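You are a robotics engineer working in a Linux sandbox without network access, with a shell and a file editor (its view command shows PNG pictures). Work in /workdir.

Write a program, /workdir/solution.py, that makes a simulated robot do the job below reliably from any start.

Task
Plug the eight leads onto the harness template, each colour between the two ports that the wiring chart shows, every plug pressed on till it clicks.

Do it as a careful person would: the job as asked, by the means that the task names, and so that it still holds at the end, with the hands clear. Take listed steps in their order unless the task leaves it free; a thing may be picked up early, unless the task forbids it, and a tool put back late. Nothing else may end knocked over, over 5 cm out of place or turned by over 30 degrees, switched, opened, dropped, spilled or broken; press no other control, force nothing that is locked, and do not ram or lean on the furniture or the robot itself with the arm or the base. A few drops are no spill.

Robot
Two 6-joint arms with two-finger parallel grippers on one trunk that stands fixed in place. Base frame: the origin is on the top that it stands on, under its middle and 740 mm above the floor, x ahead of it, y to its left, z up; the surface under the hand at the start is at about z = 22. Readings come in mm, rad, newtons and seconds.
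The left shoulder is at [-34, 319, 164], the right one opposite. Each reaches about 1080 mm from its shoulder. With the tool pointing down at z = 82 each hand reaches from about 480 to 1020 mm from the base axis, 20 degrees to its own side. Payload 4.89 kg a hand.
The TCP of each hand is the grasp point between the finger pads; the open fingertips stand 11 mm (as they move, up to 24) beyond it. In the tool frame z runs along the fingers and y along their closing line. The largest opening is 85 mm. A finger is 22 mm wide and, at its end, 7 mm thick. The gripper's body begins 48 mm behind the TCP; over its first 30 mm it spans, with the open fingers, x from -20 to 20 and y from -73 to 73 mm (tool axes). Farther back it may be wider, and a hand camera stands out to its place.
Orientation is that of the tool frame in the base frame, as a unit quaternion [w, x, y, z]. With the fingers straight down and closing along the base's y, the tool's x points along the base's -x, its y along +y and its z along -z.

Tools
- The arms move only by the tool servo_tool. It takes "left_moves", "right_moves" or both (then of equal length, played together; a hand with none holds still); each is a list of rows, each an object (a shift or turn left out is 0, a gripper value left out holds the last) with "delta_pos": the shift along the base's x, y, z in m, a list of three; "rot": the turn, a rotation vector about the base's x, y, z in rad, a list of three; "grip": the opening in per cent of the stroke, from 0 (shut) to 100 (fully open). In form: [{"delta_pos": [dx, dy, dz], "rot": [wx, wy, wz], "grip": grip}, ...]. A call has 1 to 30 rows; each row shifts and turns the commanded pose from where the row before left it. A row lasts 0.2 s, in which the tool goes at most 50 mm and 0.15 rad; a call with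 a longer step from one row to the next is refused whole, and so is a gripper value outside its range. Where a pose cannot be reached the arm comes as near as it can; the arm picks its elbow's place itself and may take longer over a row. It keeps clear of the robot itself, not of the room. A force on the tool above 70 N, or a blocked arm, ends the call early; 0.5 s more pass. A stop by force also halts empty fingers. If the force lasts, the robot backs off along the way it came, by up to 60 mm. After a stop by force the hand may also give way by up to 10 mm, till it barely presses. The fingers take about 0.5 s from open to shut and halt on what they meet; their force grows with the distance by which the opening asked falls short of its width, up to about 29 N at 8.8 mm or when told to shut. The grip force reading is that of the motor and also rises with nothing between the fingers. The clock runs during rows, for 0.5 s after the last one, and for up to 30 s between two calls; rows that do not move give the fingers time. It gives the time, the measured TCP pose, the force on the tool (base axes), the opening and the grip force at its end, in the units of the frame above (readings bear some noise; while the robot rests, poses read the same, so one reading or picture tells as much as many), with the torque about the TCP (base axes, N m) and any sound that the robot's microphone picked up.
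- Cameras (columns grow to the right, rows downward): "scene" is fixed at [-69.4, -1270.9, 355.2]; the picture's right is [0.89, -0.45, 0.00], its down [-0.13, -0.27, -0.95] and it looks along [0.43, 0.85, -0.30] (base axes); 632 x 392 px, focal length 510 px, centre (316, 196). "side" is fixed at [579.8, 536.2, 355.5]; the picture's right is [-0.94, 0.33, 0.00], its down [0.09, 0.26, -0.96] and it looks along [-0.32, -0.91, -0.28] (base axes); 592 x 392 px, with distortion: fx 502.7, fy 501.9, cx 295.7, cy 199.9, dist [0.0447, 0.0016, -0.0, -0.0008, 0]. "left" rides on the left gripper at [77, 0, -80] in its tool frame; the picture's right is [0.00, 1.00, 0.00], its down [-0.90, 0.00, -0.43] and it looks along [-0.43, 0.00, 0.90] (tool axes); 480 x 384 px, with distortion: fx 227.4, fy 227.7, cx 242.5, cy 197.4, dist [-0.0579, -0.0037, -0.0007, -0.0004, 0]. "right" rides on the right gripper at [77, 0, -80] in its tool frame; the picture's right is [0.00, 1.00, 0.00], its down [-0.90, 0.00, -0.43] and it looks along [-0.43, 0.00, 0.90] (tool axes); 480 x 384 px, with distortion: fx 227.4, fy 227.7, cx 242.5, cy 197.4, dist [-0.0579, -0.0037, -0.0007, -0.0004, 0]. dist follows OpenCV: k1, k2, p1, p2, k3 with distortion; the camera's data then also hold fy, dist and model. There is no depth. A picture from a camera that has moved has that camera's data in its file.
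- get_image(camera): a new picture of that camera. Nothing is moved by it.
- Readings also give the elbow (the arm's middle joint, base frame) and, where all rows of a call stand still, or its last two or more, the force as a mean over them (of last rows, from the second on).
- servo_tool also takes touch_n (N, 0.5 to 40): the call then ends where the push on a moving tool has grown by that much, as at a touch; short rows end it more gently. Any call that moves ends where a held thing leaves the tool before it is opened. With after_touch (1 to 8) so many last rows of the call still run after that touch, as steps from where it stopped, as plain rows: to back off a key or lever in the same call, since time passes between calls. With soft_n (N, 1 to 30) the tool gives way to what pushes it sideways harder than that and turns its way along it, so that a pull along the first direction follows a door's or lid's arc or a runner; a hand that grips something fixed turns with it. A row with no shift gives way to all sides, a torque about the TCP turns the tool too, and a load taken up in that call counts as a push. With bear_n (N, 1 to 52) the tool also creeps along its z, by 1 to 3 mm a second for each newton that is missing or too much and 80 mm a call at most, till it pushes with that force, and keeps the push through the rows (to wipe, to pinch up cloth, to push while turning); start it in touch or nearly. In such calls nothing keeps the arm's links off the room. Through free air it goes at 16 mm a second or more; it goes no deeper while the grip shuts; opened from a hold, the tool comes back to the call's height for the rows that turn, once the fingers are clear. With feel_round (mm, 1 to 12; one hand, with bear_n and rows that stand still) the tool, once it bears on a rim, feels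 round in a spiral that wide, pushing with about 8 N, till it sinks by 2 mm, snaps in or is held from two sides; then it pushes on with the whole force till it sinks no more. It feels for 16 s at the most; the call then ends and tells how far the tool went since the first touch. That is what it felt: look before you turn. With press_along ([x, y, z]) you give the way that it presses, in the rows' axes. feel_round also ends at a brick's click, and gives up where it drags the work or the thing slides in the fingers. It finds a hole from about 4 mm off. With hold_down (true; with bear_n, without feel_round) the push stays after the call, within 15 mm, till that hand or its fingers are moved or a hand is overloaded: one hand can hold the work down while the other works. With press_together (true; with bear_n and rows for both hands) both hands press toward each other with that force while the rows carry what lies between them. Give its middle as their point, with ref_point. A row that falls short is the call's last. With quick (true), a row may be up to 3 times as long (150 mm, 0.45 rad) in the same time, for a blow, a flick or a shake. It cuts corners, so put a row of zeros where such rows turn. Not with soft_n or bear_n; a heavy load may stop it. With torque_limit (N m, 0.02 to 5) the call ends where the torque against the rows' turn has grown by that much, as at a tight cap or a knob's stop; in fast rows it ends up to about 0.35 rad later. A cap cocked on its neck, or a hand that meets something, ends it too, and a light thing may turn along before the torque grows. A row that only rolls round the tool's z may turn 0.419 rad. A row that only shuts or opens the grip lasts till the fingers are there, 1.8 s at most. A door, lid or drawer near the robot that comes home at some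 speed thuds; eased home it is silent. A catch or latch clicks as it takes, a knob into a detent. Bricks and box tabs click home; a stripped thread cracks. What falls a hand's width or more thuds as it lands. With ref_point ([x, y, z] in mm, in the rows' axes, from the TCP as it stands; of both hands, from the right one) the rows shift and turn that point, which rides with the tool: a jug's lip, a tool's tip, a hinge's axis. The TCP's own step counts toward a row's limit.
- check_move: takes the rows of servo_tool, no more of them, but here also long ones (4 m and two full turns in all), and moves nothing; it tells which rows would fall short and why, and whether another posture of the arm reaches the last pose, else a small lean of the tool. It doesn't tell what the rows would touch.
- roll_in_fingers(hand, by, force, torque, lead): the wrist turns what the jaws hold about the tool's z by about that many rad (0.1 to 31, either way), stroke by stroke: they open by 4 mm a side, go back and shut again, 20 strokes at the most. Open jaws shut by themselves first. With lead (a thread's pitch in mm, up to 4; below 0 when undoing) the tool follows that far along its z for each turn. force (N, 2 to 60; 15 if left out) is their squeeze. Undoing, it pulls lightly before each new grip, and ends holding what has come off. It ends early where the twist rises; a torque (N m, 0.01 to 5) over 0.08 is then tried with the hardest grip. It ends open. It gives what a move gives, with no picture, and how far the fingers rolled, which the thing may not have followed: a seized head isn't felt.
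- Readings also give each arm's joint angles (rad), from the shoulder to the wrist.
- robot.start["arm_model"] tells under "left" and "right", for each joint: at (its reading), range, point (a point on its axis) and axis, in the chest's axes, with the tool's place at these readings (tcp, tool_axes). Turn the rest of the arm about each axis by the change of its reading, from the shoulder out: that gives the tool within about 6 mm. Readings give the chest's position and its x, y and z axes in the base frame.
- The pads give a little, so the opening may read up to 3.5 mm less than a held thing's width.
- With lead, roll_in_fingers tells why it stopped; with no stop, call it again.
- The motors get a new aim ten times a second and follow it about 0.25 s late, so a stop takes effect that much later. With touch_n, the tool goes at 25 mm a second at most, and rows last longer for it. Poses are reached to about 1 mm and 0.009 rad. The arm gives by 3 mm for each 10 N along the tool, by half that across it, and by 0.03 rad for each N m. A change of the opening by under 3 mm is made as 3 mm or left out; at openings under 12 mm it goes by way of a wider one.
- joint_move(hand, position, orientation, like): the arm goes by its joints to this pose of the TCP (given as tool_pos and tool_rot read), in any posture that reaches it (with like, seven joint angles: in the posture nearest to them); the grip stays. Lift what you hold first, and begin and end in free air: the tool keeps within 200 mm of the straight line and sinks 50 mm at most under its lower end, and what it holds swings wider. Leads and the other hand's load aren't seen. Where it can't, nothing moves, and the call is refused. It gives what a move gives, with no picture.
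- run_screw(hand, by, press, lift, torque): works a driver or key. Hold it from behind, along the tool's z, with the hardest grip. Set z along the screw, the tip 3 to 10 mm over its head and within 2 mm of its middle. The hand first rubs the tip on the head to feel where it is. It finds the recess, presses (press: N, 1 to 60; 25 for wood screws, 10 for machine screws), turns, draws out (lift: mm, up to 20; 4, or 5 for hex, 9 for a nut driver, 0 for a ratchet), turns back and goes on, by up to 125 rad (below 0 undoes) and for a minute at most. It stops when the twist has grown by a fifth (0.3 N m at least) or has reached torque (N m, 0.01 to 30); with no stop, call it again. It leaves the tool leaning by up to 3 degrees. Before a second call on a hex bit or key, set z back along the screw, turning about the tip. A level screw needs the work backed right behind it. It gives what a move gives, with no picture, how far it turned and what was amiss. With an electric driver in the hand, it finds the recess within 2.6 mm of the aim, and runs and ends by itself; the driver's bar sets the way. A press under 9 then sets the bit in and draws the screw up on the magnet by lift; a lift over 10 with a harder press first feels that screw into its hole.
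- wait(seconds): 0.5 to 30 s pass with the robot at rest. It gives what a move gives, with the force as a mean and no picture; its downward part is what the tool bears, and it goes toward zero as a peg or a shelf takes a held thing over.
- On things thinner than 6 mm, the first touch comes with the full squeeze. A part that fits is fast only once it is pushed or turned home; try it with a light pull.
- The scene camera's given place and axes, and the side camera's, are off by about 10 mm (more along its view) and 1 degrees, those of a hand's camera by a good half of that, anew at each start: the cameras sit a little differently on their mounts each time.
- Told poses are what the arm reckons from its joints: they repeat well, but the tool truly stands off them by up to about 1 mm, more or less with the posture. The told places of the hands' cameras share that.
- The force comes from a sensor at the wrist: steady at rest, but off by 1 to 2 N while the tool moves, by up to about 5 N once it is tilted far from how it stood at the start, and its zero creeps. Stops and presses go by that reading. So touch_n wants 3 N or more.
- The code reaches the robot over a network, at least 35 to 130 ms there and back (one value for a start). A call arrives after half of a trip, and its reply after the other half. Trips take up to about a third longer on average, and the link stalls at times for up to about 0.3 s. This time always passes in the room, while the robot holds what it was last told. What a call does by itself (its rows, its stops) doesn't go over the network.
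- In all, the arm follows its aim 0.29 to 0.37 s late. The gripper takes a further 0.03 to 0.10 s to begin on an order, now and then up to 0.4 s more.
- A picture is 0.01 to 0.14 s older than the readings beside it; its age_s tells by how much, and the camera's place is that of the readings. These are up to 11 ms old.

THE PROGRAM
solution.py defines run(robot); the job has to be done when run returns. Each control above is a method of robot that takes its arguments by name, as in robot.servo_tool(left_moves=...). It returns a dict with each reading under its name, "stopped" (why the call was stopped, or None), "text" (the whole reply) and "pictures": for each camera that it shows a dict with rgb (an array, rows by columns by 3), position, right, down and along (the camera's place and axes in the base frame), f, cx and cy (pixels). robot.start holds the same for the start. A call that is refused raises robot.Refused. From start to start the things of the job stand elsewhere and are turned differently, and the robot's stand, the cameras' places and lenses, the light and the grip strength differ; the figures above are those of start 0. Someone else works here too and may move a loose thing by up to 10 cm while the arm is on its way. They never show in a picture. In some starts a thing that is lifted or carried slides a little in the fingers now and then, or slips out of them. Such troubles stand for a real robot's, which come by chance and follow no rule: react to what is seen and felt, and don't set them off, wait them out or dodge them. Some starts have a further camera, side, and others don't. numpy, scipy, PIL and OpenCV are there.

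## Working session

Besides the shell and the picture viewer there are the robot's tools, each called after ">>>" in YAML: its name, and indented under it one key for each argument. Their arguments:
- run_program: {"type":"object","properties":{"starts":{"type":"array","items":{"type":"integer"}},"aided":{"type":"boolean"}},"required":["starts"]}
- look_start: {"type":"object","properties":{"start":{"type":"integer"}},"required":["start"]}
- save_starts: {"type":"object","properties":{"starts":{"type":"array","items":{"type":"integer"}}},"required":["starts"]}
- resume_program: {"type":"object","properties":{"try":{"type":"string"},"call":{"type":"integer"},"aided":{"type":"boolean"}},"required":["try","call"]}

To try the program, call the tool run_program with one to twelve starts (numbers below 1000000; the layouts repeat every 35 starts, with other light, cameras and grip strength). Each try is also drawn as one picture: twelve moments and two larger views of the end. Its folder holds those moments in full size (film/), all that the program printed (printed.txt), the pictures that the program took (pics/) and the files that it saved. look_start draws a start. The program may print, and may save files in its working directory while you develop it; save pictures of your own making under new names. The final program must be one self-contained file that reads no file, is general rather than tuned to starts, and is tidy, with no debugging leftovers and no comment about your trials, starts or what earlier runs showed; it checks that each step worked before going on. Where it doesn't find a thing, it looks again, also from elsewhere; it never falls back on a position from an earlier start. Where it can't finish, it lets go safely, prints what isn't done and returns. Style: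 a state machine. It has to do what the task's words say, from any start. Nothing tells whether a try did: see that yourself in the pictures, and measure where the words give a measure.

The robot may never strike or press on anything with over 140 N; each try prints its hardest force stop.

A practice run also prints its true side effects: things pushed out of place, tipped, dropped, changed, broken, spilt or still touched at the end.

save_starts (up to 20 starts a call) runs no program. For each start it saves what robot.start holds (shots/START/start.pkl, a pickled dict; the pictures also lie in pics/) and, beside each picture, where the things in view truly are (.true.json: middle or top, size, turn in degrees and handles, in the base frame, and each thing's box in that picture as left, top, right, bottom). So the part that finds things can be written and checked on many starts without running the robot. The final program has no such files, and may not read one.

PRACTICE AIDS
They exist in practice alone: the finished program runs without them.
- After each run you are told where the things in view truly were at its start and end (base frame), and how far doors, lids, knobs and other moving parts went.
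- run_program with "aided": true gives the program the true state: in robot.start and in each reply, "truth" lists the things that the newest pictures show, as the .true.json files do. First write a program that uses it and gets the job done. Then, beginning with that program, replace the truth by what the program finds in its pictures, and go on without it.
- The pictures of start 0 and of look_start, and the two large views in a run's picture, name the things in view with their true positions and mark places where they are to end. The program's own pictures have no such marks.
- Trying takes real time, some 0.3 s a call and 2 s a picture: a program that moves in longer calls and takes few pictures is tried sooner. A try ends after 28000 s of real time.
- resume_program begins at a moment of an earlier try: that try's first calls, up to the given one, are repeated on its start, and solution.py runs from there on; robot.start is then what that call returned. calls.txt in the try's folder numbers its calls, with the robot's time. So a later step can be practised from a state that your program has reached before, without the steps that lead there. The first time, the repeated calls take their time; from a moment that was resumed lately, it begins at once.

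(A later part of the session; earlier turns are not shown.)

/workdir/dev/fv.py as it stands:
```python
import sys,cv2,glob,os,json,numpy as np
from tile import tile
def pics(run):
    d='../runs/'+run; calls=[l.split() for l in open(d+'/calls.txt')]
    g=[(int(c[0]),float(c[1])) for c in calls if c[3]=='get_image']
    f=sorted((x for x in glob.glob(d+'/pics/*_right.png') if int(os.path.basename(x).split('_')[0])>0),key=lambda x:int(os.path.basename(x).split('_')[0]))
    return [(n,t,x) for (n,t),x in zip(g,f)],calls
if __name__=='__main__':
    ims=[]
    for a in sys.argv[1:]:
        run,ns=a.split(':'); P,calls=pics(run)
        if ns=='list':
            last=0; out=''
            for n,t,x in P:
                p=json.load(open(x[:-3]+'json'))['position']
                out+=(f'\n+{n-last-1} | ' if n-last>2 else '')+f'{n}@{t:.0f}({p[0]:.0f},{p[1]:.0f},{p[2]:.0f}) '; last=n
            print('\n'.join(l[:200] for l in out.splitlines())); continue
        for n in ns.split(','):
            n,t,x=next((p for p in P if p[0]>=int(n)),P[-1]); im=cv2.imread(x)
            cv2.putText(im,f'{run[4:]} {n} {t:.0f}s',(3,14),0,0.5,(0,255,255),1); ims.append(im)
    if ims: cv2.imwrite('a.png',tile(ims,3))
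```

```bash
cd /workdir/dev; wc -l parts/*; cat parts/p7_job*
```

```text
   159 parts/p1_base.py
   272 parts/p2_colour.py
   183 parts/p3_board.py
   289 parts/p4_arm.py
   299 parts/p5_look.py
   504 parts/p6_plan.py
   605 parts/p7_job.py
  2311 total


# ---------------------------------------------------------------- the job

class State(Enum):
    MAKE_ROOM = auto()
    FIND_TEMPLATE = auto()
    READ_CHART = auto()
    SURVEY = auto()
    CHOOSE = auto()
    LOCATE = auto()
    SEARCH = auto()
    PICK = auto()
    THREAD = auto()
    SET_ASIDE = auto()
    LAY_OUT = auto()
    BRING = auto()
    PLUG_IN = auto()
    PRESS = auto()
    CHECK = auto()
    RECOVER = auto()
    WITHDRAW = auto()
    REPORT = auto()
    DONE = auto()


HANDLING = (State.PICK, State.THREAD, State.SET_ASIDE, State.LAY_OUT, State.BRING, State.PLUG_IN, State.PRESS)


class Job:
    """The state machine: each state is the method of its name, and gives the next state."""

    def __init__(self, robot):
        self.robot, self.hand = robot, Hand(robot)
        self.eyes, self.room = Eyes(self.hand), self.hand.room
        self.leads, self.lead = [], None
        self.plan = None
        self.haven = None                 # near where the held plug may be put down, and a point of its cord
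        self.resume = State.MAKE_ROOM     # where to go on after a setback
        self.failed, self.setbacks = None, 0

    @property
    def grasp(self):
        return self.plan and self.plan.grasp

    def run(self):
        state = State.MAKE_ROOM
        while state is not State.DONE:
            try:
                self.robot.note("==", state.name, self.lead and self.lead.colour)  #D
                state = getattr(self, state.name.lower())()
            except (Stuck, self.robot.Refused, ValueError, IndexError):
                self.robot.trouble(state.name, self.lead and self.lead.colour)  #D
                self.failed, self.setbacks = state, self.setbacks + 1
                if state is State.WITHDRAW:
                    state = State.REPORT
                else:
                    state = State.RECOVER if self.setbacks < ALL_PATIENCE + 5 else State.WITHDRAW

    # -------------------------------------------------------- getting to know the bench

    def make_room(self):
        """Takes the left hand up and out of the right arm's way."""
        shift = (PARKED - self.hand.reply["left_tool_pos"]) / 1000
        count = int(np.linalg.norm(shift) / 0.048) + 1
        self.hand.reply = self.robot.servo_tool(left_moves=[{"delta_pos": list(shift / count)}] * count)
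        if np.linalg.norm(PARKED - self.hand.reply["left_tool_pos"]) > 50:
            raise Stuck("the left hand is still in the way")
        return State.FIND_TEMPLATE

    def find_template(self):
        self.resume = State.FIND_TEMPLATE
        self.eyes.find_board()
        self.robot.keep("cal", (self.eyes.board, self.hand.mount, self.eyes.balance))  #D
        return State.READ_CHART

    def read_chart(self):
        self.eyes.find_wiring()
        self.leads = [Lead(colour, {name: on_board(self.eyes.board, [*PORTS[name], DISC_TOP - BOARD_TOP])
                                    for name in names}) for colour, names in self.eyes.wiring.items()]
        self.map_things()
        return State.SURVEY

    def survey(self):
        self.resume = State.SURVEY
        self.eyes.references = self.eyes.board_views()
        self.robot.keep("board", ("empty", self.robot.pics(len(self.eyes.stations))))  #D
        self.eyes.survey()
        e = self.eyes; self.robot.keep("survey", (e.bench.copy(), e.bare.copy(), dict(e.loose), self.room.layers["clutter"][1] < 0, e.chart))  #D
        self.resume = State.CHOOSE
        return State.CHOOSE

    def seats(self):
        return [lead.ports[port] for lead in self.leads for port in lead.seated]

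    def map_things(self, but=None):
        """Puts the pins and the plugs into the room's maps, but for the plug at that place."""
        self.room.put_posts("pins", PIN_TOP, 3, [lead.ports[p] for lead in self.leads for p in lead.free_ports])
        self.room.put_posts("seated", DISC_TOP + HEIGHT, RADIUS, self.seats())
        self.hand.arches = ARCHES * bool(self.seats())
        self.room.put_posts("loose", HEIGHT, RADIUS + 2, [p for places in self.eyes.loose.values() for p in places
                                                          if but is None or np.linalg.norm((p - but)[:2]) > 9])

    # -------------------------------------------------------- what to take next

    def choose(self):
        """Goes on with a lead that is half done, else takes one that lies on top and can keep off the free pins."""
        if self.hand.pops:
            return State.CHECK
        options = []
        for lead in self.leads:
            if not lead.free_ports or lead.setbacks >= PATIENCE:
                continue
            pins = [other.ports[p] for other in self.leads if other is not lead for p in other.free_ports]
            elbow_room = self.eyes.elbow_room(lead.colour)
            for lead.side in [lead.side] if lead.seated else [1, -1]:
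                clear = np.linalg.norm(lead.bow(lead.side)[:, None] - np.array(pins + [UP * 1000]), axis=-1).min()
                rest = min(resting_spots(self.hand, elbow_room, lead, lead.ports[port], lead.stub_wish(port))[0][0]
                           for port in lead.free_ports)
                cost = 12 * ramp(clear, 42, 0) + rest + 40 * (lead.buried + lead.hooked)
                cost += 3 * lead.setbacks + 70 * lead.lost
                options.append((cost - 100 * len(lead.seated) - 20 * bool(lead.moves), lead.side, lead))
        if not options or self.setbacks >= ALL_PATIENCE:
            return State.WITHDRAW
        _, side, self.lead = min(options, key=lambda option: option[0])
        self.lead.side = side
        self.robot.note("options", *[f"{o[2].colour}{o[1]:+d}:{o[0]:.1f}" for o in sorted(options, key=lambda o: o[0])[:6]])  #D
        return State.LOCATE

    def places(self):
        """Where the loose plugs of the lead in hand were last seen."""
        return [place for place in self.eyes.loose[self.lead.colour] if self.lead.reaches(place)]

    def one_is_missing(self):
        return len(self.places()) < len(self.lead.free_ports)

    def locate(self):
        """Looks where the lead's loose plugs were last seen, and about the template if one is missing there."""
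        lead, eyes = self.lead, self.eyes
        known = self.places()
        view = eyes.glance(known[:2]) if known else None
        if len(known) > max(len(self.places()), 2) and self.places():
            view = eyes.glance(self.places()[:2])
        if not (lead.seated or lead.hooked or lead.toppled) and eyes.hooked(lead.colour):
            lead.hooked = True
            self.robot.note("hooked", lead.colour)  #D
            return State.CHOOSE
        if view and not (self.one_is_missing() or lead.seated or lead.buried or lead.moves):
            pairs = itertools.combinations(filter(view.shows, self.places()), 2)
            whole = max((eyes.wholeness(view, lead.colour, ends) for ends in pairs), default=0.5)
            self.robot.note("whole", whole)  #D
            if whole < 0.55:
                lead.buried = 1.0 - whole
                return State.CHOOSE
        if self.one_is_missing() and (lead.seated or lead.setbacks):
            views = eyes.board_views()
            eyes.scan(views)
            if self.one_is_missing() and self.plan_for_stray(views, 0.68):
                return State.PICK
        if self.one_is_missing() and lead.moves > 1:
            return State.SEARCH
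        return State.PICK if self.plan_for(self.places()) else State.SEARCH

    def search(self):
        """Looks for the lead all over the bench and the template, and follows up mere hints of its colour."""
        lead, eyes = self.lead, self.eyes
        centre, reach = (lead.anchor, lead.length + 25) if lead.seated else (eyes.board[:3], 700)
        self.map_things()
        if lead.seated and not lead.lost and self.plan_for(eyes.hunches(lead.colour, centre, reach)):
            return State.PICK
        eyes.survey()
        self.map_things()
        if self.plan_for(self.places() + eyes.hunches(lead.colour, centre, reach)):
            return State.PICK
        if self.one_is_missing() and self.plan_for_stray(eyes.board_views(), 0.45 if lead.lost < 2 else 0.3):
            return State.PICK
        lead.lost += 1
        lead.setbacks += lead.lost - 1
        raise Stuck("no plug of that colour can be got at")

    def haven_for(self, plug):
        cord = self.eyes.cord_toward(self.lead.colour, plug.middle)
        return plug.middle, plug.middle + 55 * level(heading(plug.stub)) if cord is None else cord

    def putting_down(self, plug, grasp, haven):
        """The best plan to put a plug down, if possible at the end of its straightened cord, or None."""
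        facts = self.hand, self.eyes.elbow_room(self.lead.colour), self.lead, plug, grasp
        pullable = bool(self.lead.seated) and (grasp.cover > 0 or plug.tilt < 120 and plug.stub[2] < 0.75)
        plans = [plan_setting(*facts, *haven), plan_stretching(*facts) if pullable else None]
        for plan in filter(None, plans):
            plan.cost += 8 * (pullable and not plan.stretch)
        return min(filter(None, plans), key=lambda plan: plan.cost, default=None)

    def plans_for(self, plug):
        """The ways to seat a plug or, failing that, to set it aside so that it can be taken better."""
        hand, lead, elbow_room = self.hand, self.lead, self.eyes.elbow_room(self.lead.colour)
        self.map_things(but=plug.middle)
        if lead.hooked:
            return list(filter(None, [self.plan_to_unhook(plug, elbow_room)]))
        grasps = lead.warily(across_grasps(hand, plug))
        plans = [plan_seating(hand, lead, plug, [g for g in grasps if g.firm and (abs(g.stub) < 90) == ahead], port)
                 for port in lead.free_ports for ahead in (True, False)]
        plans = [plan for plan in plans if plan and (lead.seated or plan_lay_out(hand, elbow_room, lead, plan))]
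        if not plans or plug.tilt > 60:
            pinches = lead.warily(end_pinches(hand, plug)) if 50 < plug.tilt < 120 else []
            haven, penalty = self.haven_for(plug), 4 if plans else 50
            for grasp in pinches + grasps[:2] + lead.warily(loose_grasps(hand, plug))[:2]:
                plan = self.putting_down(plug, grasp, haven)
                if plan:
                    plan.cost += penalty + 15 * (not grasp.cover)
                    plans.append(plan)
        for plan in plans:
            plan.cost += 200 * lead.shuns(plug.middle)
        return plans

    def plan_to_unhook(self, plug, elbow_room):
        """Of a hooked lead, the plug beside the template has to pass under it, which it does only on its side."""
        lead, eyes = self.lead, self.eyes
        free = [p for p in eyes.loose[lead.colour] if self.room.beside("board", p) > 15]
        if not eyes.past_foot(plug.middle) or lead.tugs and len(free) == 1 and free[0] is plug.middle:
            return plan_threading(self.hand, elbow_room, lead, plug, eyes.board)
        lead.toppled = 70 < plug.tilt < 110 and self.room.beside("board", plug.middle) > 25
        other = min(eyes.loose[lead.colour], key=eyes.past_foot)
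        return None if lead.toppled else plan_toppling(self.hand, elbow_room, lead, plug, eyes.board, other)

    def plan_for(self, places):
        """Looks closely at plugs on the bench and plans for the handiest; tells whether there is one."""
        lead, eyes, plans = self.lead, self.eyes, []
        self.map_things()

        def urgency(place):
            room = min(self.room.gap(place[None], ("loose",))[0], 60)
            return room - 100 * lead.shuns(place) + 200 * (lead.hooked and eyes.past_foot(place))

        def will_do(plan):
            return plan.cost < 25 if lead.hooked else plan.port and plan.grasp.cost < 2.5 and plan.cost < 50

        for place in sorted(places[:2], key=urgency, reverse=True) + places[2:]:
            plug = eyes.examine(lead.colour, place)
            self.robot.exam(lead.colour, place, plug)  #D
            eyes.loose[lead.colour] = [p for p in eyes.loose[lead.colour] if p is not place]
            if plug:
                eyes.loose[lead.colour].append(plug.middle)
                plans += self.plans_for(plug)
                if any(map(will_do, plans)):
                    break
        if plans:
            self.plan = min(plans, key=lambda plan: plan.cost)
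            self.haven = self.haven_for(self.plan.plug)
            self.map_things(but=self.plan.plug.middle)
            if self.grasp.lean and lead.moves and not lead.seated:
                # A twist in the cord topples the plug again unless the lead has hung free.
                plan_lay_out(self.hand, eyes.elbow_room(lead.colour), lead, self.plan)
            self.robot.plan(self)  #D
        return bool(plans)

    def plan_for_stray(self, views, least):
        """Plans to take a plug of the lead off the template; tells whether there is one that likely."""
        hand, lead, eyes = self.hand, self.lead, self.eyes
        likelihood, place = eyes.stray(views, lead.colour, self.seats())
        self.robot.note("stray", lead.colour, likelihood, place)  #D
        if likelihood < least:
            return False
        self.map_things()
        plug, elbow_room = Plug(place, np.eye(3)), eyes.elbow_room(lead.colour)
        floor = max(place[2] - 16, BOARD_TOP + 3 * (self.room.beside("pins", place) < 28))
        port = next(iter(lead.seated), min(lead.ports, key=lambda name: np.linalg.norm(lead.ports[name] - place)))
        _, near = resting_spots(hand, elbow_room, lead, lead.ports[port], lead.stub_wish(port))[0]
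        if not lead.seated and eyes.loose[lead.colour]:
            near = 0.6 * eyes.loose[lead.colour][0] + 0.4 * place
        for grasp in lead.warily(loose_grasps(hand, plug, floor))[:5]:
            plan = plan_setting(hand, elbow_room, lead, plug, grasp, near, place)
            if plan:
                self.plan, self.haven = plan, (near, place)
                self.robot.plan(self)  #D
                return True
        return False

    # -------------------------------------------------------- carrying a plug

    def check_hold(self):
        if self.hand.width < RADIUS:
            raise Stuck("the fingers are empty")

    def pull(self, *way, force=7):
        """Carries the plug gently along a way on which its cord may catch."""
        if self.hand.move(*way, touch_n=force):
            raise Stuck("the cord is caught")
        self.check_hold()

    def swing(self, goal):
        """Carries the second plug to a pose, on a way with more slack each time its cord gets taut."""
        hand, lead = self.hand, self.lead
        for _ in range(3):
            if not hand.move(*plan_swing(hand, lead, self.grasp, goal), touch_n=7):
                return self.check_hold()
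            lead.kinked = min(lead.kinked + 15, 60)
            hand.move(shifted(hand.pose, 15 * unit(lead.anchor + 60 * UP - hand.pose[:3])), speed=40, rest=1)
< truncated lines 307-328 >
...2 * RADIUS + 1.5:
                hand.grip(grasp.opening)
                hand.move(shifted(hand.pose, -1.5 * level(hand.pose[3])))
                hand.shut(gently=False)
        self.robot.snap("gripped", self)  #D
        self.check_hold()
        if grasp.cover and abs(hand.width - 2 * RADIUS) > 1.5:
            hand.grip(grasp.opening)
            raise Stuck("the plug lay askew in the fingers")
        self.eyes.loose[lead.colour] = [p for p in self.eyes.loose[lead.colour] if p is not middle]
        start, tight = hand.pose, 20 - self.room.beside("board", middle)
        if tight > 0 and not on_template:
            ways = level(np.arange(0, 360, 15.0))
            start = shifted(start, ways[self.room.beside("board", middle + 30 * ways).argmax()] * tight + 2 * UP)
            self.pull(start)
        if on_template:
            self.pull(shifted(start, 14 * UP), force=28)
        inward = unit((self.haven[1] - start[:3]) * [1, 1, 0]) * (tight < 0)
        self.pull(shifted(start, 15 * UP), shifted(start, 40 * UP + 6 * inward))
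        if self.plan.way:
            return State.LAY_OUT
        return State.BRING if self.plan.port else State.THREAD if self.plan.thread else State.SET_ASIDE

    def stretch(self, pose):
        """Pulls the kinks out of the cord above that pose; gives the pose at which to put the plug down then."""
        hand, lead = self.hand, self.lead
        out = level(heading(pose[:3] + tool_axes(pose) @ self.grasp.mouth - lead.anchor))
        poses = np.array([shifted(pose, by * out) for by in np.arange(-24, 45, 2.0)])
        raised = poses + [0, 0, STRETCH_HEIGHT, 0, 0]
        self.swing(raised[0])
        hand.move(raised[0], rest=2)
        if hand.move(raised[np.argmax(np.r_[hand.margin(raised[1:], RELEASE) < 2, True])], speed=8, touch_n=3):
            lead.kinked = 0.0
        self.check_hold()
        too_far = (poses - hand.pose)[:, :3] @ out + EASE
        room = np.minimum(*(hand.margin(poses + np.r_[by * level(pose[3]) + UP, 0, 0], RELEASE)
                            for by in (0, self.grasp.tipping)))
        self.robot.note("stretched", (hand.pose - pose)[:3] @ out - EASE)  #D
        return poses[np.argmin(abs(too_far) + 100 * (room < 2) + 200 * (too_far > EASE - 4))]

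    def tip_upright(self):
        """Presses the leaning plug's rim on the bench and drags its top till it stands."""
        count = int(self.grasp.tipping / 1.5) + 1
        step = level(self.hand.pose[3]) * self.grasp.tipping / count / 1000
        self.hand.send([{}] * 3 + [{"delta_pos": list(step)}] * count, bear_n=9, press_along=[0, 0, -1])

    def set_aside(self):
        """Puts the held plug down on the bench, upright if the hold allows, where it can be taken better."""
        hand, lead, plan = self.hand, self.lead, self.plan
        if plan.port:
            plan = self.putting_down(plan.plug, plan.grasp, self.haven)
        if plan is None:
            raise Stuck("there is no place to put the plug down")
        self.robot.note("setting", plan.pose, plan.stretch, "lean", plan.grasp.lean, "from", self.haven)  #D
        pose = plan.pose
        if plan.stretch:
            pose = self.stretch(pose)
            hand.move(shifted(pose, STRETCH_HEIGHT * UP), shifted(pose, 10 * UP), speed=40, rest=2)
        elif lead.seated:
            self.swing(shifted(pose, 20 * UP))
        else:
            height = max(hand.pose[2], 45)
            self.pull(*hand.route(shifted(pose, 20 * UP), RELEASE, height, over_board=height - 20))
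        hand.move(shifted(pose, -1.5 * UP), speed=12, touch_n=3)
        self.robot.note("set at", hand.pose[2] - pose[2])  #D
        if plan.grasp.lean:
            self.tip_upright()
        self.robot.snap("set", self)  #D
        place = self.mouth() * [1, 1, 0] + UP * BODY_MIDDLE
        self.eyes.loose[lead.colour].insert(0, place)
        if self.failed in (State.PICK, State.LAY_OUT) and not lead.seated:
            lead.shunned = place
        self.let_go(max(hand.width + 6, RELEASE))
        lead.moves += 1
        lead.setbacks += lead.moves > 3
        self.failed = None
        return State.CHOOSE

    def thread(self):
        """Draws the toppled plug under the template, well behind its foot, and then out at the near edge."""
        hand, lead, board = self.hand, self.lead, self.eyes.board
        along = [(-155, -110, 70), (-155, 40, 70), (-205, 150, 45), (-255, 250, 25), (-275, 330, 25)]
        over, corner = [(-175, 20, 160), (-175, -130, 180)], [(-215, -190, 100)]
        out = [(-290, -260, 45), (-350, -400, 25)]
        if self.eyes.past_foot(hand.pose[:3]):
            self.pull(*way_round(hand, board, [(-140, -270, 50)] + corner))
        for _ in range(3):
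            force, lead.tugs = min(10 + 3 * lead.tugs, 22), lead.tugs + 1
            hand.move(*way_round(hand, board, along[:1]), speed=80, rest=1)
            stalled = hand.move(*way_round(hand, board, along[1:]), speed=20, touch_n=force)
            self.robot.snap("along", self)  #D
            self.check_hold()
            hand.move(*way_round(hand, board, (along[:1] if stalled else over) + corner), speed=80, rest=1)
            stalled = hand.move(*way_round(hand, board, out), speed=20, touch_n=force)
            self.robot.snap("out", self)  #D
            self.check_hold()
            if not stalled:
                lead.hooked, lead.toppled = False, True
                self.eyes.loose[lead.colour] = [on_board(board, (-160, -180, BODY_MIDDLE - BOARD_TOP))]
                return State.SET_ASIDE
            hand.move(*way_round(hand, board, corner), speed=80, rest=1)
        raise Stuck("the cord is caught")

    def lift_lead(self, high):
        """Gets the lead out from under the template if need be, and raises it till it hangs free."""
        hand, plan, lead = self.hand, self.plan, self.lead
        others = [p for p in self.eyes.loose[lead.colour] if np.linalg.norm(p - plan.plug.middle) < lead.length + 20]
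        other = (others or [self.haven[1]])[0]
        if others and (drawing := plan_drawing(hand, lead, plan.plug, other)):
            self.pull(*drawing)
            self.haven = self.mouth(), other
            self.robot.snap("drawn", self)  #D
        self.robot.note("layout", len(plan.way), "drawn" if self.haven[1] is other and others else "")  #D
        if hand.move(*plan_peeling(hand, plan.grasp, other, high), touch_n=7):
            self.robot.snap("tug", self)  #D
            self.pull(hand.pose, *plan_tug(hand, lead), force=9)
            self.haven = self.mouth(), other
            self.pull(*plan_peeling(hand, plan.grasp, (other + 2 * hand.pose[:3]) / 3, high))
        self.check_hold()

    def lay_out(self):
        """Lifts the whole lead, drags its other plug upright on the bench and brings the held one over its place."""
        hand, plan, lead = self.hand, self.plan, self.lead
        high, down, *way = plan.way
        self.lift_lead(high)
        self.eyes.lifted(lead.colour)
        for each in self.leads:
            each.buried = 0.0
        self.eyes.loose[lead.colour] = [plan.spot + UP * BODY_MIDDLE]
        self.haven = 0.65 * plan.spot + 0.35 * plan.place, plan.spot
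        hand.travel(high, lowest=high[2], speed=130, rest=4)
        self.check_hold()
        hand.move(down, speed=50, rest=4)
        self.pull(*way[:-2])
        hand.move(*way[-2:], speed=50, rest=2)
        return State.PLUG_IN if plan.port else State.SET_ASIDE

    def bring(self):
        """Swings the second plug over to its pin."""
        hover = shifted(self.plan.pose, UP * HOVER)
        self.swing(hover)
        self.hand.move(hover, rest=2)
        return State.PLUG_IN

    # -------------------------------------------------------- seating a plug

    def feel(self, reach, aim):
        """Feels round for the pin and pushes; tells whether the plug sank or was held, and that near the aim."""
        ended = self.hand.send([{}] * 3, bear_n=PUSH, feel_round=reach, press_along=[0, 0, -1]) or ""
        self.robot.note("felt", (self.mouth() - self.lead.ports[self.plan.port]) @ spin(self.plan.yaw), self.hand.clicks)  #D
        self.check_hold()
        return "sank" in ended and np.linalg.norm((self.mouth() - aim)[:2]) < 4

    def plug_in(self):
        """Feels the plug onto its pin and pushes; lets go of it once it has clicked or the pin holds it."""
        hand, grasp, plan = self.hand, self.grasp, self.plan
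        aim = plan.place + UP * (PIN_TOP - DISC_TOP + 4)
        self.robot.snap("hover", self)  #D
        hand.clicks = 0
        for reach in (4, 4, 7):
            self.check_hold()
            hand.move(grasp.over(aim, plan.yaw), speed=25, touch_n=5)
            if all(hand.clicks or self.feel(wide, aim) for wide in (reach, 4)) or hand.clicks:
                self.let_go(RELEASE)
                return State.PRESS
            self.robot.snap("missed", self)  #D
            off = self.mouth() - aim
            if off[2] < -8:
                aim = aim - 3.5 * unit(off * [1, 1, 0])
            hand.move(shifted(hand.pose, UP * (6 - off[2])), speed=25, rest=1)
        raise Stuck("the plug does not find its pin")

    def touch_top(self, port, turn=0):
        """Brings the shut fingers down on the plug at a port; gives how far it stands proud, or None without one."""
        hand, top = self.hand, port + UP * HEIGHT
        options = np.array([(*top, yaw, pitch) for pitch in (0, 15, -15, 25, -25, 35, -35, 45)
                            for yaw in np.r_[hand.pose[3], hand.arm.bearing(top) + np.arange(-160, 161, 20)]])
        options[:, :3] += tool_axes(options)[:, :, 0] * FINGER_HALF_WIDTH * np.sign(options[:, 4:])
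        room = np.minimum(hand.margin(options + [0, 0, 4, 0, 0], 0), hand.margin(options + [0, 0, 20, 0, 0], 0))
        costs = abs(options[:, 4]) + abs(abs(options[:, 3] - hand.pose[3]) - turn) / 15 + 1000 * (room < 3)
        pose = options[np.argmin(costs + 100 * ramp(hand.leeway(options, HARDEST_PUSH), 4, -12))]
        hand.travel(shifted(pose, 15 * UP), opening=0, rest=2)
        return hand.pose[2] - pose[2] if hand.move(shifted(pose, -3 * UP), speed=12, touch_n=5) else None

    def push_home(self, proud):
        """Presses on the touched plug harder and harder, and rocks it on the way, till it clicks or is down."""
        hand, lowest = self.hand, self.hand.measured()[0][2] - proud - 2
        rocking = [3 * level(a) for a in (0.0, 180.0, 180.0, 0.0, 90.0, 270.0, 270.0, 90.0)]
        with contextlib.suppress(Stuck):
            for step in [-2 * UP] * 5 + rocking + [-1.5 * UP] * 6:
                if hand.clicks or hand.force[2] > HARDEST_PUSH or hand.measured()[0][2] < lowest:
                    break
                hand.move(shifted(hand.pose, step), speed=10)
        self.robot.note("pressed", hand.force, hand.measured()[0], hand.clicks)  #D

    def back_off(self):
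        self.hand.move(np.r_[self.hand.pose[:2], DISC_TOP + HEIGHT + 35, self.hand.pose[3:]], speed=60, rest=1)

    def press(self):
        """Presses on the plug's top with the shut fingers, unless it has clicked already."""
        hand, plan, lead = self.hand, self.plan, self.lead
        for turn in (0, 90):
            if hand.clicks:
                break
            proud = self.touch_top(plan.place, turn)
            self.robot.note("top", proud)  #D
            on_pin = proud is not None and 0.8 < proud < 8.5
            if on_pin:
                self.push_home(proud)
            self.back_off()
            if not on_pin:
                break
        if not hand.clicks:
            raise Stuck("the plug did not click")
        lead.seated[plan.port] = plan.yaw + self.grasp.stub
        lead.moves, lead.shunned, self.failed = 0, None, None
        self.robot.note("seated", lead.colour, plan.port)  #D
        if not lead.free_ports:
            self.eyes.lifted(lead.colour)
        self.map_things()
        return State.CHOOSE

    def check(self):
        """After a plug was heard to come off, feels which ones still sit and presses home those that stand proud."""
        hand = self.hand
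        for lead, port in [(lead, port) for lead in self.leads for port in lead.seated]:
            hand.clicks, proud = 0, self.touch_top(lead.ports[port])
            self.robot.note("checked", lead.colour, port, proud)  #D
            if proud is not None and proud > 1.8:
                self.push_home(proud)
            self.back_off()
            if proud is None or proud > 3.5 and not hand.clicks:
                del lead.seated[port]
                lead.setbacks, lead.moves = lead.setbacks + 1, 1
        hand.pops = 0
        self.map_things()
        return State.CHOOSE

    # -------------------------------------------------------- when something goes wrong, and at the end

    def free_hand(self):
        """Lowers what the hand holds as far as it can, lets go and rises."""
        hand = self.hand
        if hand.opening == 0 and hand.width > RADIUS:
            poses = hand.pose - np.outer(np.arange(0, hand.pose[2], 4.0), [0, 0, 1, 0, 0])
            poses = poses[:np.argmax(np.r_[hand.margin(poses, RELEASE) < 6, True])]
            if len(poses):
                hand.move(poses[-1], touch_n=4)
        hand.grip(max(RELEASE, hand.width + 8))
        hand.move(shifted(hand.pose, UP * max(100 - hand.pose[2], 10)), speed=60, rest=1)

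    def recover(self):
        """Puts a plug that is still held down on the bench, else frees the hand and has things looked at again."""
        hand, lead, handled = self.hand, self.lead, self.failed in HANDLING
        self.robot.snap("trouble", self)  #D
        hand.follow()
        if lead:
            lead.setbacks += 1
        if handled:
            lead.failures.append(self.grasp.pose)
            if hand.opening == 0 and hand.width > RADIUS and self.failed is not State.SET_ASIDE:
                return State.SET_ASIDE
            if self.room.beside("board", hand.pose) > 5:
                self.eyes.loose[lead.colour].insert(0, hand.pose[:3] * [1, 1, 0] + UP * BODY_MIDDLE)
        self.free_hand()
        self.failed = None
        return self.resume

    def withdraw(self):
        self.free_hand()
        if self.leads:
            self.hand.travel(np.r_[self.eyes.board[:3] + [20, 0, 170], 0, 15], opening=STROKE, lowest=120, rest=1)
            self.eyes.board_views(); self.robot.keep("board", ("end", self.robot.pics(len(self.eyes.stations))))  #D
        return State.REPORT

    def report(self):
        missing = [f"the {lead.colour} plug at {port}" for lead in self.leads for port in lead.free_ports]
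        if not self.leads:
            print("Not done: no lead is plugged on, as the template or the chart could not be read.")
        else:
            print(f"Not done: {', '.join(missing)}." if missing else "All eight leads are plugged on.")
        return State.DONE


def run(robot):
    Job(robot).run()
```

```bash
cd /workdir/dev; export PYTHONPATH=$PYTHONPATH:.; python fv.py 040_start399:list | tail -30; sed -n 300,332p parts/p7_job.py; awk '{print $1,$2,$4}' ../runs/040_start399/calls.txt | sed -n 215,345p | tr '\n' ';'
```

```text
+2 | 3@6(322,-392,366) 5@8(316,-389,265) 7@11(321,-496,218) 9@14(359,-390,222) 11@17(342,-263,218) 13@20(428,-304,222) 15@26(438,-385,400) 17@28(381,-480,233) 19@30(262,-481,232) 21@33(263,-294,233) 2
+14 | 62@114(387,-677,203) 64@116(420,-734,176) 66@117(426,-645,146) 68@119(311,-629,145) 
+10 | 79@140(299,-679,200) 81@141(337,-759,176) 83@143(377,-642,176) 85@145(223,-710,177) 
+20 | 106@184(347,-646,200) 108@187(355,-554,176) 110@189(293,-618,146) 112@191(375,-721,176) 
+5 | 118@206(357,-637,200) 120@207(280,-675,176) 122@209(364,-723,176) 124@211(412,-600,146) 
+6 | 131@228(360,-634,200) 133@232(340,-556,176) 135@233(292,-629,146) 137@235(390,-716,176) 
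+5 | 143@246(359,-633,200) 145@248(348,-722,176) 147@249(441,-641,176) 149@251(276,-621,176) 
+5 | 155@261(362,-634,200) 157@262(366,-721,176) 159@264(440,-621,176) 161@266(274,-640,176) 
+18 | 180@309(205,-99,201) 182@312(347,-610,230) 184@314(384,-609,161) 186@316(511,-718,176) 188@318(549,-578,176) 
+16 | 205@390(430,-78,201) 207@392(486,-60,176) 209@394(396,-23,176) 211@396(365,-152,145) 
+17 | 229@451(207,-100,200) 231@452(300,-50,200) 233@454(301,-72,176) 235@456(446,-26,145) 237@457(390,26,146) 
+14 | 252@515(397,-634,200) 254@517(366,-711,176) 256@519(482,-666,176) 258@522(332,-591,176) 

    def let_go(self, opening):
        self.hand.grip(opening)
        self.hand.move(shifted(self.hand.pose, 32 * UP), speed=60)

    def mouth(self):
        tip, axes = self.hand.measured()
        return tip + axes @ self.grasp.mouth

    def pick(self):
        hand, grasp, lead, middle = self.hand, self.grasp, self.lead, self.plan.plug.middle
        on_template = middle[2] > BOARD_TOP
        lead.lost = 0
        hand.travel(shifted(grasp.pose, 35 * UP), opening=grasp.opening, lowest=60, rest=2)
        if hand.move(grasp.pose, speed=25, touch_n=6):
            if hand.pose[2] > grasp.pose[2] + (2.5 if grasp.cover else 6):
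                raise Stuck("the fingers met something on their way down")
            hand.move(shifted(hand.pose, (0.5 if grasp.cover else 3) * UP))
        hand.shut(gently=on_template)
        for _ in range(2):
            if grasp.lean and hand.width > 2 * RADIUS + 1.5:
                hand.grip(grasp.opening)
                hand.move(shifted(hand.pose, -1.5 * level(hand.pose[3])))
                hand.shut(gently=False)
        self.robot.snap("gripped", self)  #D
        self.check_hold()
        if grasp.cover and abs(hand.width - 2 * RADIUS) > 1.5:
            hand.grip(grasp.opening)
            raise Stuck("the plug lay askew in the fingers")
        self.eyes.loose[lead.colour] = [p for p in self.eyes.loose[lead.colour] if p is not middle]
        start, tight = hand.pose, 20 - self.room.beside("board", middle)
        if tight > 0 and not on_template:
            ways = level(np.arange(0, 360, 15.0))
215 404.3 servo_tool;216 412.3 servo_tool;217 415.6 servo_tool;218 419.2 servo_tool;219 422.1 servo_tool;220 425.8 servo_tool;221 429.3 servo_tool;222 435.5 servo_tool;223 436.7 servo_tool;224 438.4 servo_tool;225 444.4 servo_tool;226 445.5 servo_tool;227 446.8 servo_tool;228 450.5 servo_tool;229 450.6 get_image;230 452.3 servo_tool;231 452.4 get_image;232 453.7 servo_tool;233 453.8 get_image;234 455.5 servo_tool;235 455.5 get_image;236 457.0 servo_tool;237 457.1 get_image;238 464.1 servo_tool;239 466.2 servo_tool;240 467.2 servo_tool;241 469.5 servo_tool;242 480.2 servo_tool;243 486.9 servo_tool;244 490.0 servo_tool;245 498.0 servo_tool;246 500.7 servo_tool;247 502.3 servo_tool;248 510.2 servo_tool;249 511.2 servo_tool;250 512.5 servo_tool;251 514.8 servo_tool;252 514.9 get_image;253 516.7 servo_tool;254 516.7 get_image;255 519.1 servo_tool;256 519.1 get_image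;257 521.7 servo_tool;258 521.7 get_image;259 526.8 servo_tool;260 528.9 servo_tool;261 529.9 servo_tool;262 532.2 servo_tool;263 535.6 servo_tool;264 538.3 servo_tool;265 540.6 servo_tool;266 542.6 servo_tool;267 544.9 servo_tool;268 546.9 servo_tool;269 550.7 servo_tool;270 552.0 servo_tool;271 553.7 servo_tool;272 570.5 servo_tool;273 572.0 servo_tool;274 573.0 servo_tool;275 584.1 servo_tool;276 585.2 servo_tool;277 586.2 servo_tool;278 587.3 servo_tool;279 588.1 servo_tool;280 589.2 servo_tool;281 590.0 servo_tool;282 591.1 servo_tool;283 592.0 servo_tool;284 593.0 servo_tool;285 593.9 servo_tool;286 594.9 servo_tool;287 595.8 servo_tool;288 596.9 servo_tool;289 597.7 servo_tool;290 598.8 servo_tool;291 599.6 servo_tool;292 600.5 servo_tool;293 601.4 servo_tool;294 602.2 servo_tool;295 603.1 servo_tool;296 603.9 servo_tool;297 604.8 servo_tool;298 605.7 servo_tool;299 606.5 servo_tool;300 607.4 servo_tool;301 608.2 servo_tool;302 609.1 servo_tool;303 610.0 servo_tool;304 610.8 servo_tool;305 611.7 servo_tool;306 612.5 servo_tool;307 613.4 servo_tool;308 614.3 servo_tool;309 615.1 servo_tool;310 616.0 servo_tool;311 616.9 servo_tool;312 617.7 servo_tool;313 618.6 servo_tool;314 619.4 servo_tool;315 620.3 servo_tool;316 621.1 servo_tool;317 622.0 servo_tool;318 622.9 servo_tool;319 623.7 servo_tool;320 624.6 servo_tool;321 625.4 servo_tool;322 626.3 servo_tool;323 627.1 servo_tool;324 628.0 servo_tool;325 628.9 servo_tool;326 629.8 servo_tool;327 630.6 servo_tool;328 631.5 servo_tool;329 632.3 servo_tool;330 633.2 servo_tool;331 634.0 servo_tool;332 634.9 servo_tool;333 635.8 servo_tool;334 636.6 servo_tool;335 637.5 servo_tool;336 638.4 servo_tool;337 639.2 servo_tool;338 640.1 servo_tool;339 640.9 servo_tool;340 641.8 servo_tool;341 642.9 servo_tool;342 643.7 servo_tool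;343 644.6 servo_tool;344 645.5 servo_tool;345 646.4 servo_tool;
```

```bash
cd /workdir/dev; cat parts/p4_arm.py
```

```text
# ---------------------------------------------------------------- the arm and the room

UPPER_ARM, FOREARM, WRIST_SIDE, WRIST_LINK, WRIST_BACK = 425.0, 392.0, 133.5, 100.0, 242.0
CAMERA = np.array([77.0, 0.0, -80.0 - TIP])
# The mast on the trunk and the parked left arm, as rods: one end, the other end, the distance to keep.
TRUNK = [((-15, 0, 0), (-150, 0, 900), 54), ((106, 290, 0), (-85, 220, 540), 135)]


def hand_points(opening):
    """Points over the hand's surface, in tool axes from the fingertips."""
    inner = opening / 2
    outer = inner + FINGER_THICKNESS
    rings = [(0, 11, inner), (0, 11, outer), (-5, 9, outer + 6), (-15, 10, outer + 6), (-28, 11, outer + 6),
             (-38, 12, outer + 12), (-52, 18, max(outer + 26, 48)), (-72, 20, 64 + opening / 9),
             (-100, 22, 64 + opening / 9)]
    points = [(x * half, side * y, z) for z, half, y in rings for side in (-1, 1) for x in (-1, -0.5, 0, 0.5, 1)]
    points += [(x * 21, y, -72) for x in (-1, 1) for y in (-35, 0, 35)]
    points += [(*(out[:2] * r), z) for z, r in ((-100, 36), (-140, 48), (-190, 42), (-235, 46))
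               for out in level(np.arange(0, 360, 45.0))]
    points += [(-60, y, z) for y in (-16, -5, 5, 16) for z in (-104, -119, -135, -150)]
    points += [CAMERA + (x, y, z) for x, z in ((-13, -4), (15, 9), (26, -16), (0, -28)) for y in (-16, 16)]
    return np.array(points, float)


class Arm:
    """Joint angles of the right arm at poses, and how far it then stays from itself."""

    def __init__(self, start):
        model = start["arm_model"]["right"]
        self.shoulder = np.array(start["chest position"], float) + model["point"][0]
        self.limits = np.array(model["range"], float)[[0, 1, 3, 4, 5, 6]]

    def bearing(self, point):
        """The yaw at which the last joint is about in the middle of its range."""
        away = point[..., :2] - self.shoulder[:2]
        side = WRIST_SIDE / np.maximum(np.linalg.norm(away, axis=-1), 240)
        return heading(away) - np.degrees(np.arcsin(side))

    def solve(self, poses):
        """Gives the joints' least margin (rad), the least margin to the arm itself, and the wrist's balls."""
        axes, tips = tool_axes(poses), poses[:, :3] - self.shoulder
        tool_x, tool_y, tool_z = np.moveaxis(axes, -1, 0)
        wrist = tips - (WRIST_BACK + TIP) * tool_z
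        radius = np.linalg.norm(wrist[:, :2], axis=1)
        first = np.radians(heading(wrist)) - np.arcsin(WRIST_SIDE / np.maximum(radius, WRIST_SIDE))
        out = level(np.degrees(first))
        side = np.cross(UP, out)
        link = unit(np.cross(tool_z, side))
        knuckle = wrist - WRIST_LINK * link
        x, z = (knuckle * out).sum(1), knuckle[:, 2]
        bend = np.clip((x * x + z * z - UPPER_ARM ** 2 - FOREARM ** 2) / (2 * UPPER_ARM * FOREARM), -1, 1)
        third = np.arccos(bend)
        second = np.pi / 2 - np.arctan2(z, x) - np.arctan2(FOREARM * np.sin(third), UPPER_ARM + FOREARM * bend)
        fourth = np.arctan2(link[:, 2], (link * out).sum(1)) + second + third
        fifth = np.arccos(np.clip((tool_z * side).sum(1), -1, 1))
        nominal = np.degrees(first) - poses[:, 3]
        sixth = np.degrees(np.arctan2((link * tool_y).sum(1), -(link * tool_x).sum(1)))
        joints = np.stack([first, second, third, fourth, fifth, np.radians(nominal + wrap(sixth - nominal))], 1)
        slack = np.minimum(joints - self.limits[:, 0], self.limits[:, 1] - joints).min(1)
        slack = np.minimum(slack, np.minimum(np.sin(fifth) - 0.4, (radius - 165) / 100))

        joint = 138 * side
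        elbow = joint + UPPER_ARM * (out * np.sin(second)[:, None] + UP * np.cos(second)[:, None])
        local = np.array([(0, s * y, z) for s in (-1, 1) for y, z in ((48, -24), (60, -59), (60, -89))]
                         + [(82, 0, -115), (0, 0, -114), (0, 0, -170), (0, 0, -229)], float)
        balls = np.stack([knuckle, knuckle - 60 * side, knuckle - 127 * side], 1)
        parts = np.concatenate([tips[:, None] + local @ np.swapaxes(axes, 1, 2), balls], 1)
        sizes = np.array([42] * 6 + [42, 85, 85, 85] + [90] * 3)
        gaps = [segment_distance(parts, a[:, None], b[:, None]) - sizes - r for a, b, r in (
            (0 * joint - UP * self.shoulder[2], 0 * joint, 62), (0 * joint, joint, 60), (joint, elbow, 55))]
        gaps.append(segment_distance(parts[:, :10], (elbow - 131 * side)[:, None], balls[:, 2:]) - sizes[:10] - 34)
        balls = np.concatenate([wrist[:, None], balls], 1)
        rods = [(joint, elbow, 50), (elbow + 9 * side, elbow - 111 * side, 55), (elbow - 131 * side, balls[:, 3], 38),
                (balls[:, 1], balls[:, 3], 40), (wrist, tips, 45)]
        for a, b, size in rods:
            points = np.linspace(a, b, 8, axis=1) + self.shoulder
            gaps += [segment_distance(points, np.array(foot), np.array(top)) - size - r for foot, top, r in TRUNK]
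        return slack, np.hstack(gaps).min(1), balls + self.shoulder


class Room:
    """What stands on the bench, as maps of the distance to things of a few heights."""
    BOX, STEP = (-60, 800, -1000, 320), 1.5

    def __init__(self):
        self.grid = box_grid(self.BOX, self.STEP)
        self.layers, self.planes = {}, []

    def cells(self, points):
        index = np.rint((points[..., :2] - (self.BOX[0], self.BOX[2])) / self.STEP).astype(int)
        return tuple(np.clip(index[..., k], 0, self.grid.shape[k] - 1) for k in (0, 1))

    def distances(self, mask):
        cells = np.minimum(cv2.distanceTransform((~mask).astype(np.uint8), cv2.DIST_L2, 5), 400)
        return (cells - 0.5) * self.STEP

    def put(self, name, top, mask):
        self.layers[name] = top, self.distances(mask)

    def put_posts(self, name, top, radius, places):
        mask = np.zeros(self.grid.shape[:2], bool)
        if len(places):
            mask[self.cells(np.array(places))] = True
        self.layers[name] = top, self.distances(mask) + self.STEP / 2 - radius

    def put_board(self, board):
        local = (self.grid - board[:3]) @ spin(board[3])
        self.put("board", BOARD_TOP, in_box(local, OUTLINE))
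        self.put("parts", PARTS_TOP, np.any([in_box(local, p) for p in PARTS], 0))
        self.put("lever", LEVER_TOP, in_box(local, LEVER))

    def beside(self, name, points):
        """Level distance of points from the things of one map."""
        return self.layers[name][1][self.cells(points)]

    def gap(self, points, skip=()):
        """Distance of points from the nearest thing; below 0 inside one. The bench itself is left out."""
        cells, gap = self.cells(points), np.full(points.shape[:-1], 300.0)
        for name, (top, layer) in self.layers.items():
            if name not in skip:
                beside, above = layer[cells], points[..., 2] - top
                gap = np.minimum(gap, np.where((beside > 0) & (above > 0), np.hypot(beside, above),
                                               np.maximum(beside, above)))
        for solid in self.planes:
            gap = np.minimum(gap, np.max([points @ normal - offset for normal, offset in solid], 0))
        return gap


class Stuck(Exception):
    """A step did not go as planned; the state machine looks again and goes on."""


class Hand:
    """Moves the right hand along ways that are checked against the arm and the room."""

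    def __init__(self, robot):
        self.robot, self.reply = robot, robot.start
        self.arm, self.room = Arm(robot.start), Room()
        self.mount, self.opening = np.zeros(6), STROKE
        self.clicks = self.pops = 0
        self.arches = 0.0   # how high the cords of seated plugs may stand over the template
        self.pose = np.zeros(5)
        self.pose[3] = self.arm.bearing(np.array(self.reply["right_tool_pos"], float))
        self.follow()

    def measured(self):
        w, x, y, z = self.reply["right_tool_rot"]
        axes = Rotation.from_quat([x, y, z, w]).as_matrix()
        return np.array(self.reply["right_tool_pos"], float) + TIP * axes[:, 2], axes

    def follow(self):
        """Takes the measured pose for the commanded one, as the robot does after a stop."""
        tip, self.axes = self.measured()
        yaw = self.pose[3] + wrap(heading(self.axes[:, 1]) - 90 - self.pose[3])
        self.pose = np.r_[tip, yaw, np.degrees(np.arctan2(self.axes[2, 0], -self.axes[2, 2]))]

    @property
    def force(self):
        return np.array(self.reply.get("right_mean force", self.reply["right_contact_force"]), float)

    @property
    def width(self):
        return self.reply["right_opening"]

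    def nearest_turn(self, place, yaw):
        """That yaw as the last joint can take it at that place."""
        middle = self.arm.bearing(place)
        return middle + wrap(yaw - middle)

    def margin(self, poses, opening, skip=()):
        """The room (mm) left around the hand and arm at each pose; below 0 the pose is not to be taken."""
        poses = np.atleast_2d(poses)
        slack, own, balls = self.arm.solve(poses)
        local = hand_points(opening)
        points = poses[:, None, :3] + local @ np.swapaxes(tool_axes(poses), 1, 2)
        allowance = np.clip(-local[:, 2] * 0.06 - 1, 0, 8)
        bench = np.where(local[:, 2] < -20, points[..., 2], 300 * points[..., 2])
        gap = np.minimum(self.room.gap(points, skip), bench) - allowance
        wrist = np.minimum(self.room.gap(balls, skip), balls[..., 2]) - 68
        return np.min([gap.min(1), wrist.min(1), own, (slack - 0.06) * 100], 0)

    def leeway(self, poses, force):
        """The room (mm) that the arm has from itself when it pushes down from these poses with that force."""
        slack, own, _ = self.arm.solve(np.array(poses) - [0, 0, 0.33 * force + 4, 0, 0])
        return np.minimum(own, (slack - 0.06) * 100)

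    def steps(self, way, speed=240.0, rate=40.0):
        """The poses of the rows that follow a way at that many mm/s and degrees/s."""
        poses = []
        for a, b in zip(way, way[1:]):
            angle = np.hypot(*(b - a)[3:])
            travel = np.linalg.norm((b - a)[:3]) + np.radians(angle) * TIP
            poses += list(np.linspace(a, b, int(max(travel / speed, angle / rate) / 0.2) + 2)[1:])
        return np.array(poses)

    def listen(self, reply):
        sounds = " ".join(line for line in reply["text"].splitlines() if "heard" in line)
        self.clicks += sounds.count("snap")
        self.pops += sounds.count("pop")
        return reply

    def send(self, rows, **options):
        self.reply = self.listen(self.robot.servo_tool(right_moves=rows, **options))
        if self.reply["stopped"] or "bear_n" in options:
            self.follow()
        return self.reply["stopped"]

    def move(self, *way, speed=240.0, rate=40.0, opening=None, rest=0, **options):
        """Follows the way unchecked. Only a touch that was asked for may stop it; tells whether one did."""
        poses = self.steps([self.pose] + [np.array(p, float) for p in way], speed, rate)
        # The force reading shifts as the tool turns, so a call that feels for a touch turns by little.
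        turned = np.cumsum(np.hypot(*np.diff(np.vstack([self.pose, poses]), axis=0)[:, 3:].T)) * ("touch_n" in options)
        parts = [part for run in np.split(poses, np.flatnonzero(np.diff(turned // 35)) + 1)
                 for part in np.array_split(run, -(-len(run) // 26))]
        for part in parts:
            rows = []
            for pose in part:
                axes = tool_axes(pose)
                shift = pose[:3] - self.pose[:3] - TIP * (axes - self.axes)[:, 2]
                rows.append({"delta_pos": list(shift / 1000),
                             "rot": list(Rotation.from_matrix(axes @ self.axes.T).as_rotvec())})
                self.pose, self.axes = pose, axes
            if opening is not None:
                rows[0]["grip"], self.opening, opening = 100 * opening / STROKE, opening, None
            stopped = self.send(rows + [{}] * rest * (part is parts[-1]), **options)
            if stopped and "as much as was asked" in stopped:
                return True
            if stopped:
                raise Stuck(stopped)
        tip, axes = self.measured()
        off = np.linalg.norm(tip - self.pose[:3]) + 50 * np.linalg.norm(axes - self.axes)
        if rest or off > 25:
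            self.follow()
        if off > 25:
            raise Stuck("the arm fell short")
        return False

    def grip(self, opening):
        self.opening = min(opening, STROKE)
        self.send([{"grip": 100 * self.opening / STROKE}])

    def shut(self, gently):
        """Shuts the fingers; gently, it goes by small steps, in case they meet something that stands fast."""
        openings = [*np.arange(self.opening - 3.5, RADIUS, -3.5)] * int(gently) + [0.0]
        self.opening = 0.0
        self.send([{"grip": 100 * opening / STROKE} for opening in openings])

    def look(self):
        return View(self.listen(self.robot.get_image(camera="right"))["pictures"]["right"], self.mount)

    def route(self, goal, opening, lowest=70.0, over_board=0.0):
        """The shortest clear way to a pose by up, across and down, by way of one more pose if need be."""
        here, ways = self.pose, [[]]
        middle = (here + goal) / 2
        outward = unit((middle[:3] - self.arm.shoulder) * [1, 1, 0])
        for height in (lowest, lowest + 30, lowest + 80, lowest + 150):
            a, b = (np.r_[p[:2], max(p[2], height), p[3:]] for p in (here, goal))
            ways.append([a, b])
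            for out, pitch in itertools.product((0, 40, 90, 160, -60), (middle[4], 0, 25)):
                via = np.r_[(a + b)[:3] / 2 + out * outward, middle[3], pitch]
                ways += [[a, via, b], [a, np.r_[via[:3], a[3], pitch], np.r_[via[:3], b[3], pitch], b]]
        for out, pitch in itertools.product((40, 90, 160), (0, 25)):
            a, b = (np.r_[p[:3] + out * unit((p[:3] - self.arm.shoulder) * [1, 1, 0]), p[3:]] for p in (here, goal))
            a[2], b[2] = max(a[2], lowest), max(b[2], lowest)
            ways.append([a, np.r_[a[:4], pitch], np.r_[b[:4], pitch], b])
        ways = [(self.steps([here] + way + [goal], 60, 25), way) for way in ways]
        ends = self.margin([here, goal], opening)
        for poses, way in sorted(ways, key=lambda pair: len(pair[0]) + 5 * self.among_cords(pair[0])):
            near = [np.linalg.norm(poses[:, :3] - p[:3], axis=1) + np.hypot(*(poses - p)[:, 3:].T)
                    for p in (here, goal)]
            need = np.minimum(5, np.minimum(ends[0] - 1 + near[0] / 12, ends[1] - 1 + near[1] / 12))
            if over_board and (poses[self.room.beside("board", poses) < 0, 2] < over_board).any():
                continue
            if (self.margin(poses, opening) >= need).all():
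                return [p for p, before in zip(way + [goal], [here] + way) if abs(p - before).max() > 1e-6] or [goal]
        raise Stuck("no clear way")

    def among_cords(self, poses):
        """How deep a way goes among the cords on the template, but for where it begins and ends."""
        if not self.arches:
            return 0.0
        ends = np.min([p[2] - 10 + 2 * np.linalg.norm((poses - p)[:, :2], axis=1) for p in (self.pose, poses[-1])], 0)
        return max(((np.minimum(ends, self.arches) - poses[:, 2]) * (self.room.beside("board", poses) < 45)).max(), 0)

    def travel(self, goal, opening=None, lowest=70.0, **options):
        width = max(self.width, opening or 0)
        return self.move(*self.route(np.array(goal, float), width, lowest), opening=opening, **options)
```

```bash
cd /workdir; ls runs/040_start399 runs/040_start399/film; ls runs/040_start399/pics | tail -8
```

```text
runs/040_start399:
calls.txt
film
film.png
pics
printed.txt
solution.py

runs/040_start399/film:
00_0s.png
01_26s.png
02_54s.png
03_98s.png
04_133s.png
05_169s.png
06_216s.png
07_272s.png
08_349s.png
09_464s.png
10_584s.png
11_708s.png
291_right.json
291_right.png
294_right.json
294_right.png
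296_right.json
296_right.png
298_right.json
298_right.png
```

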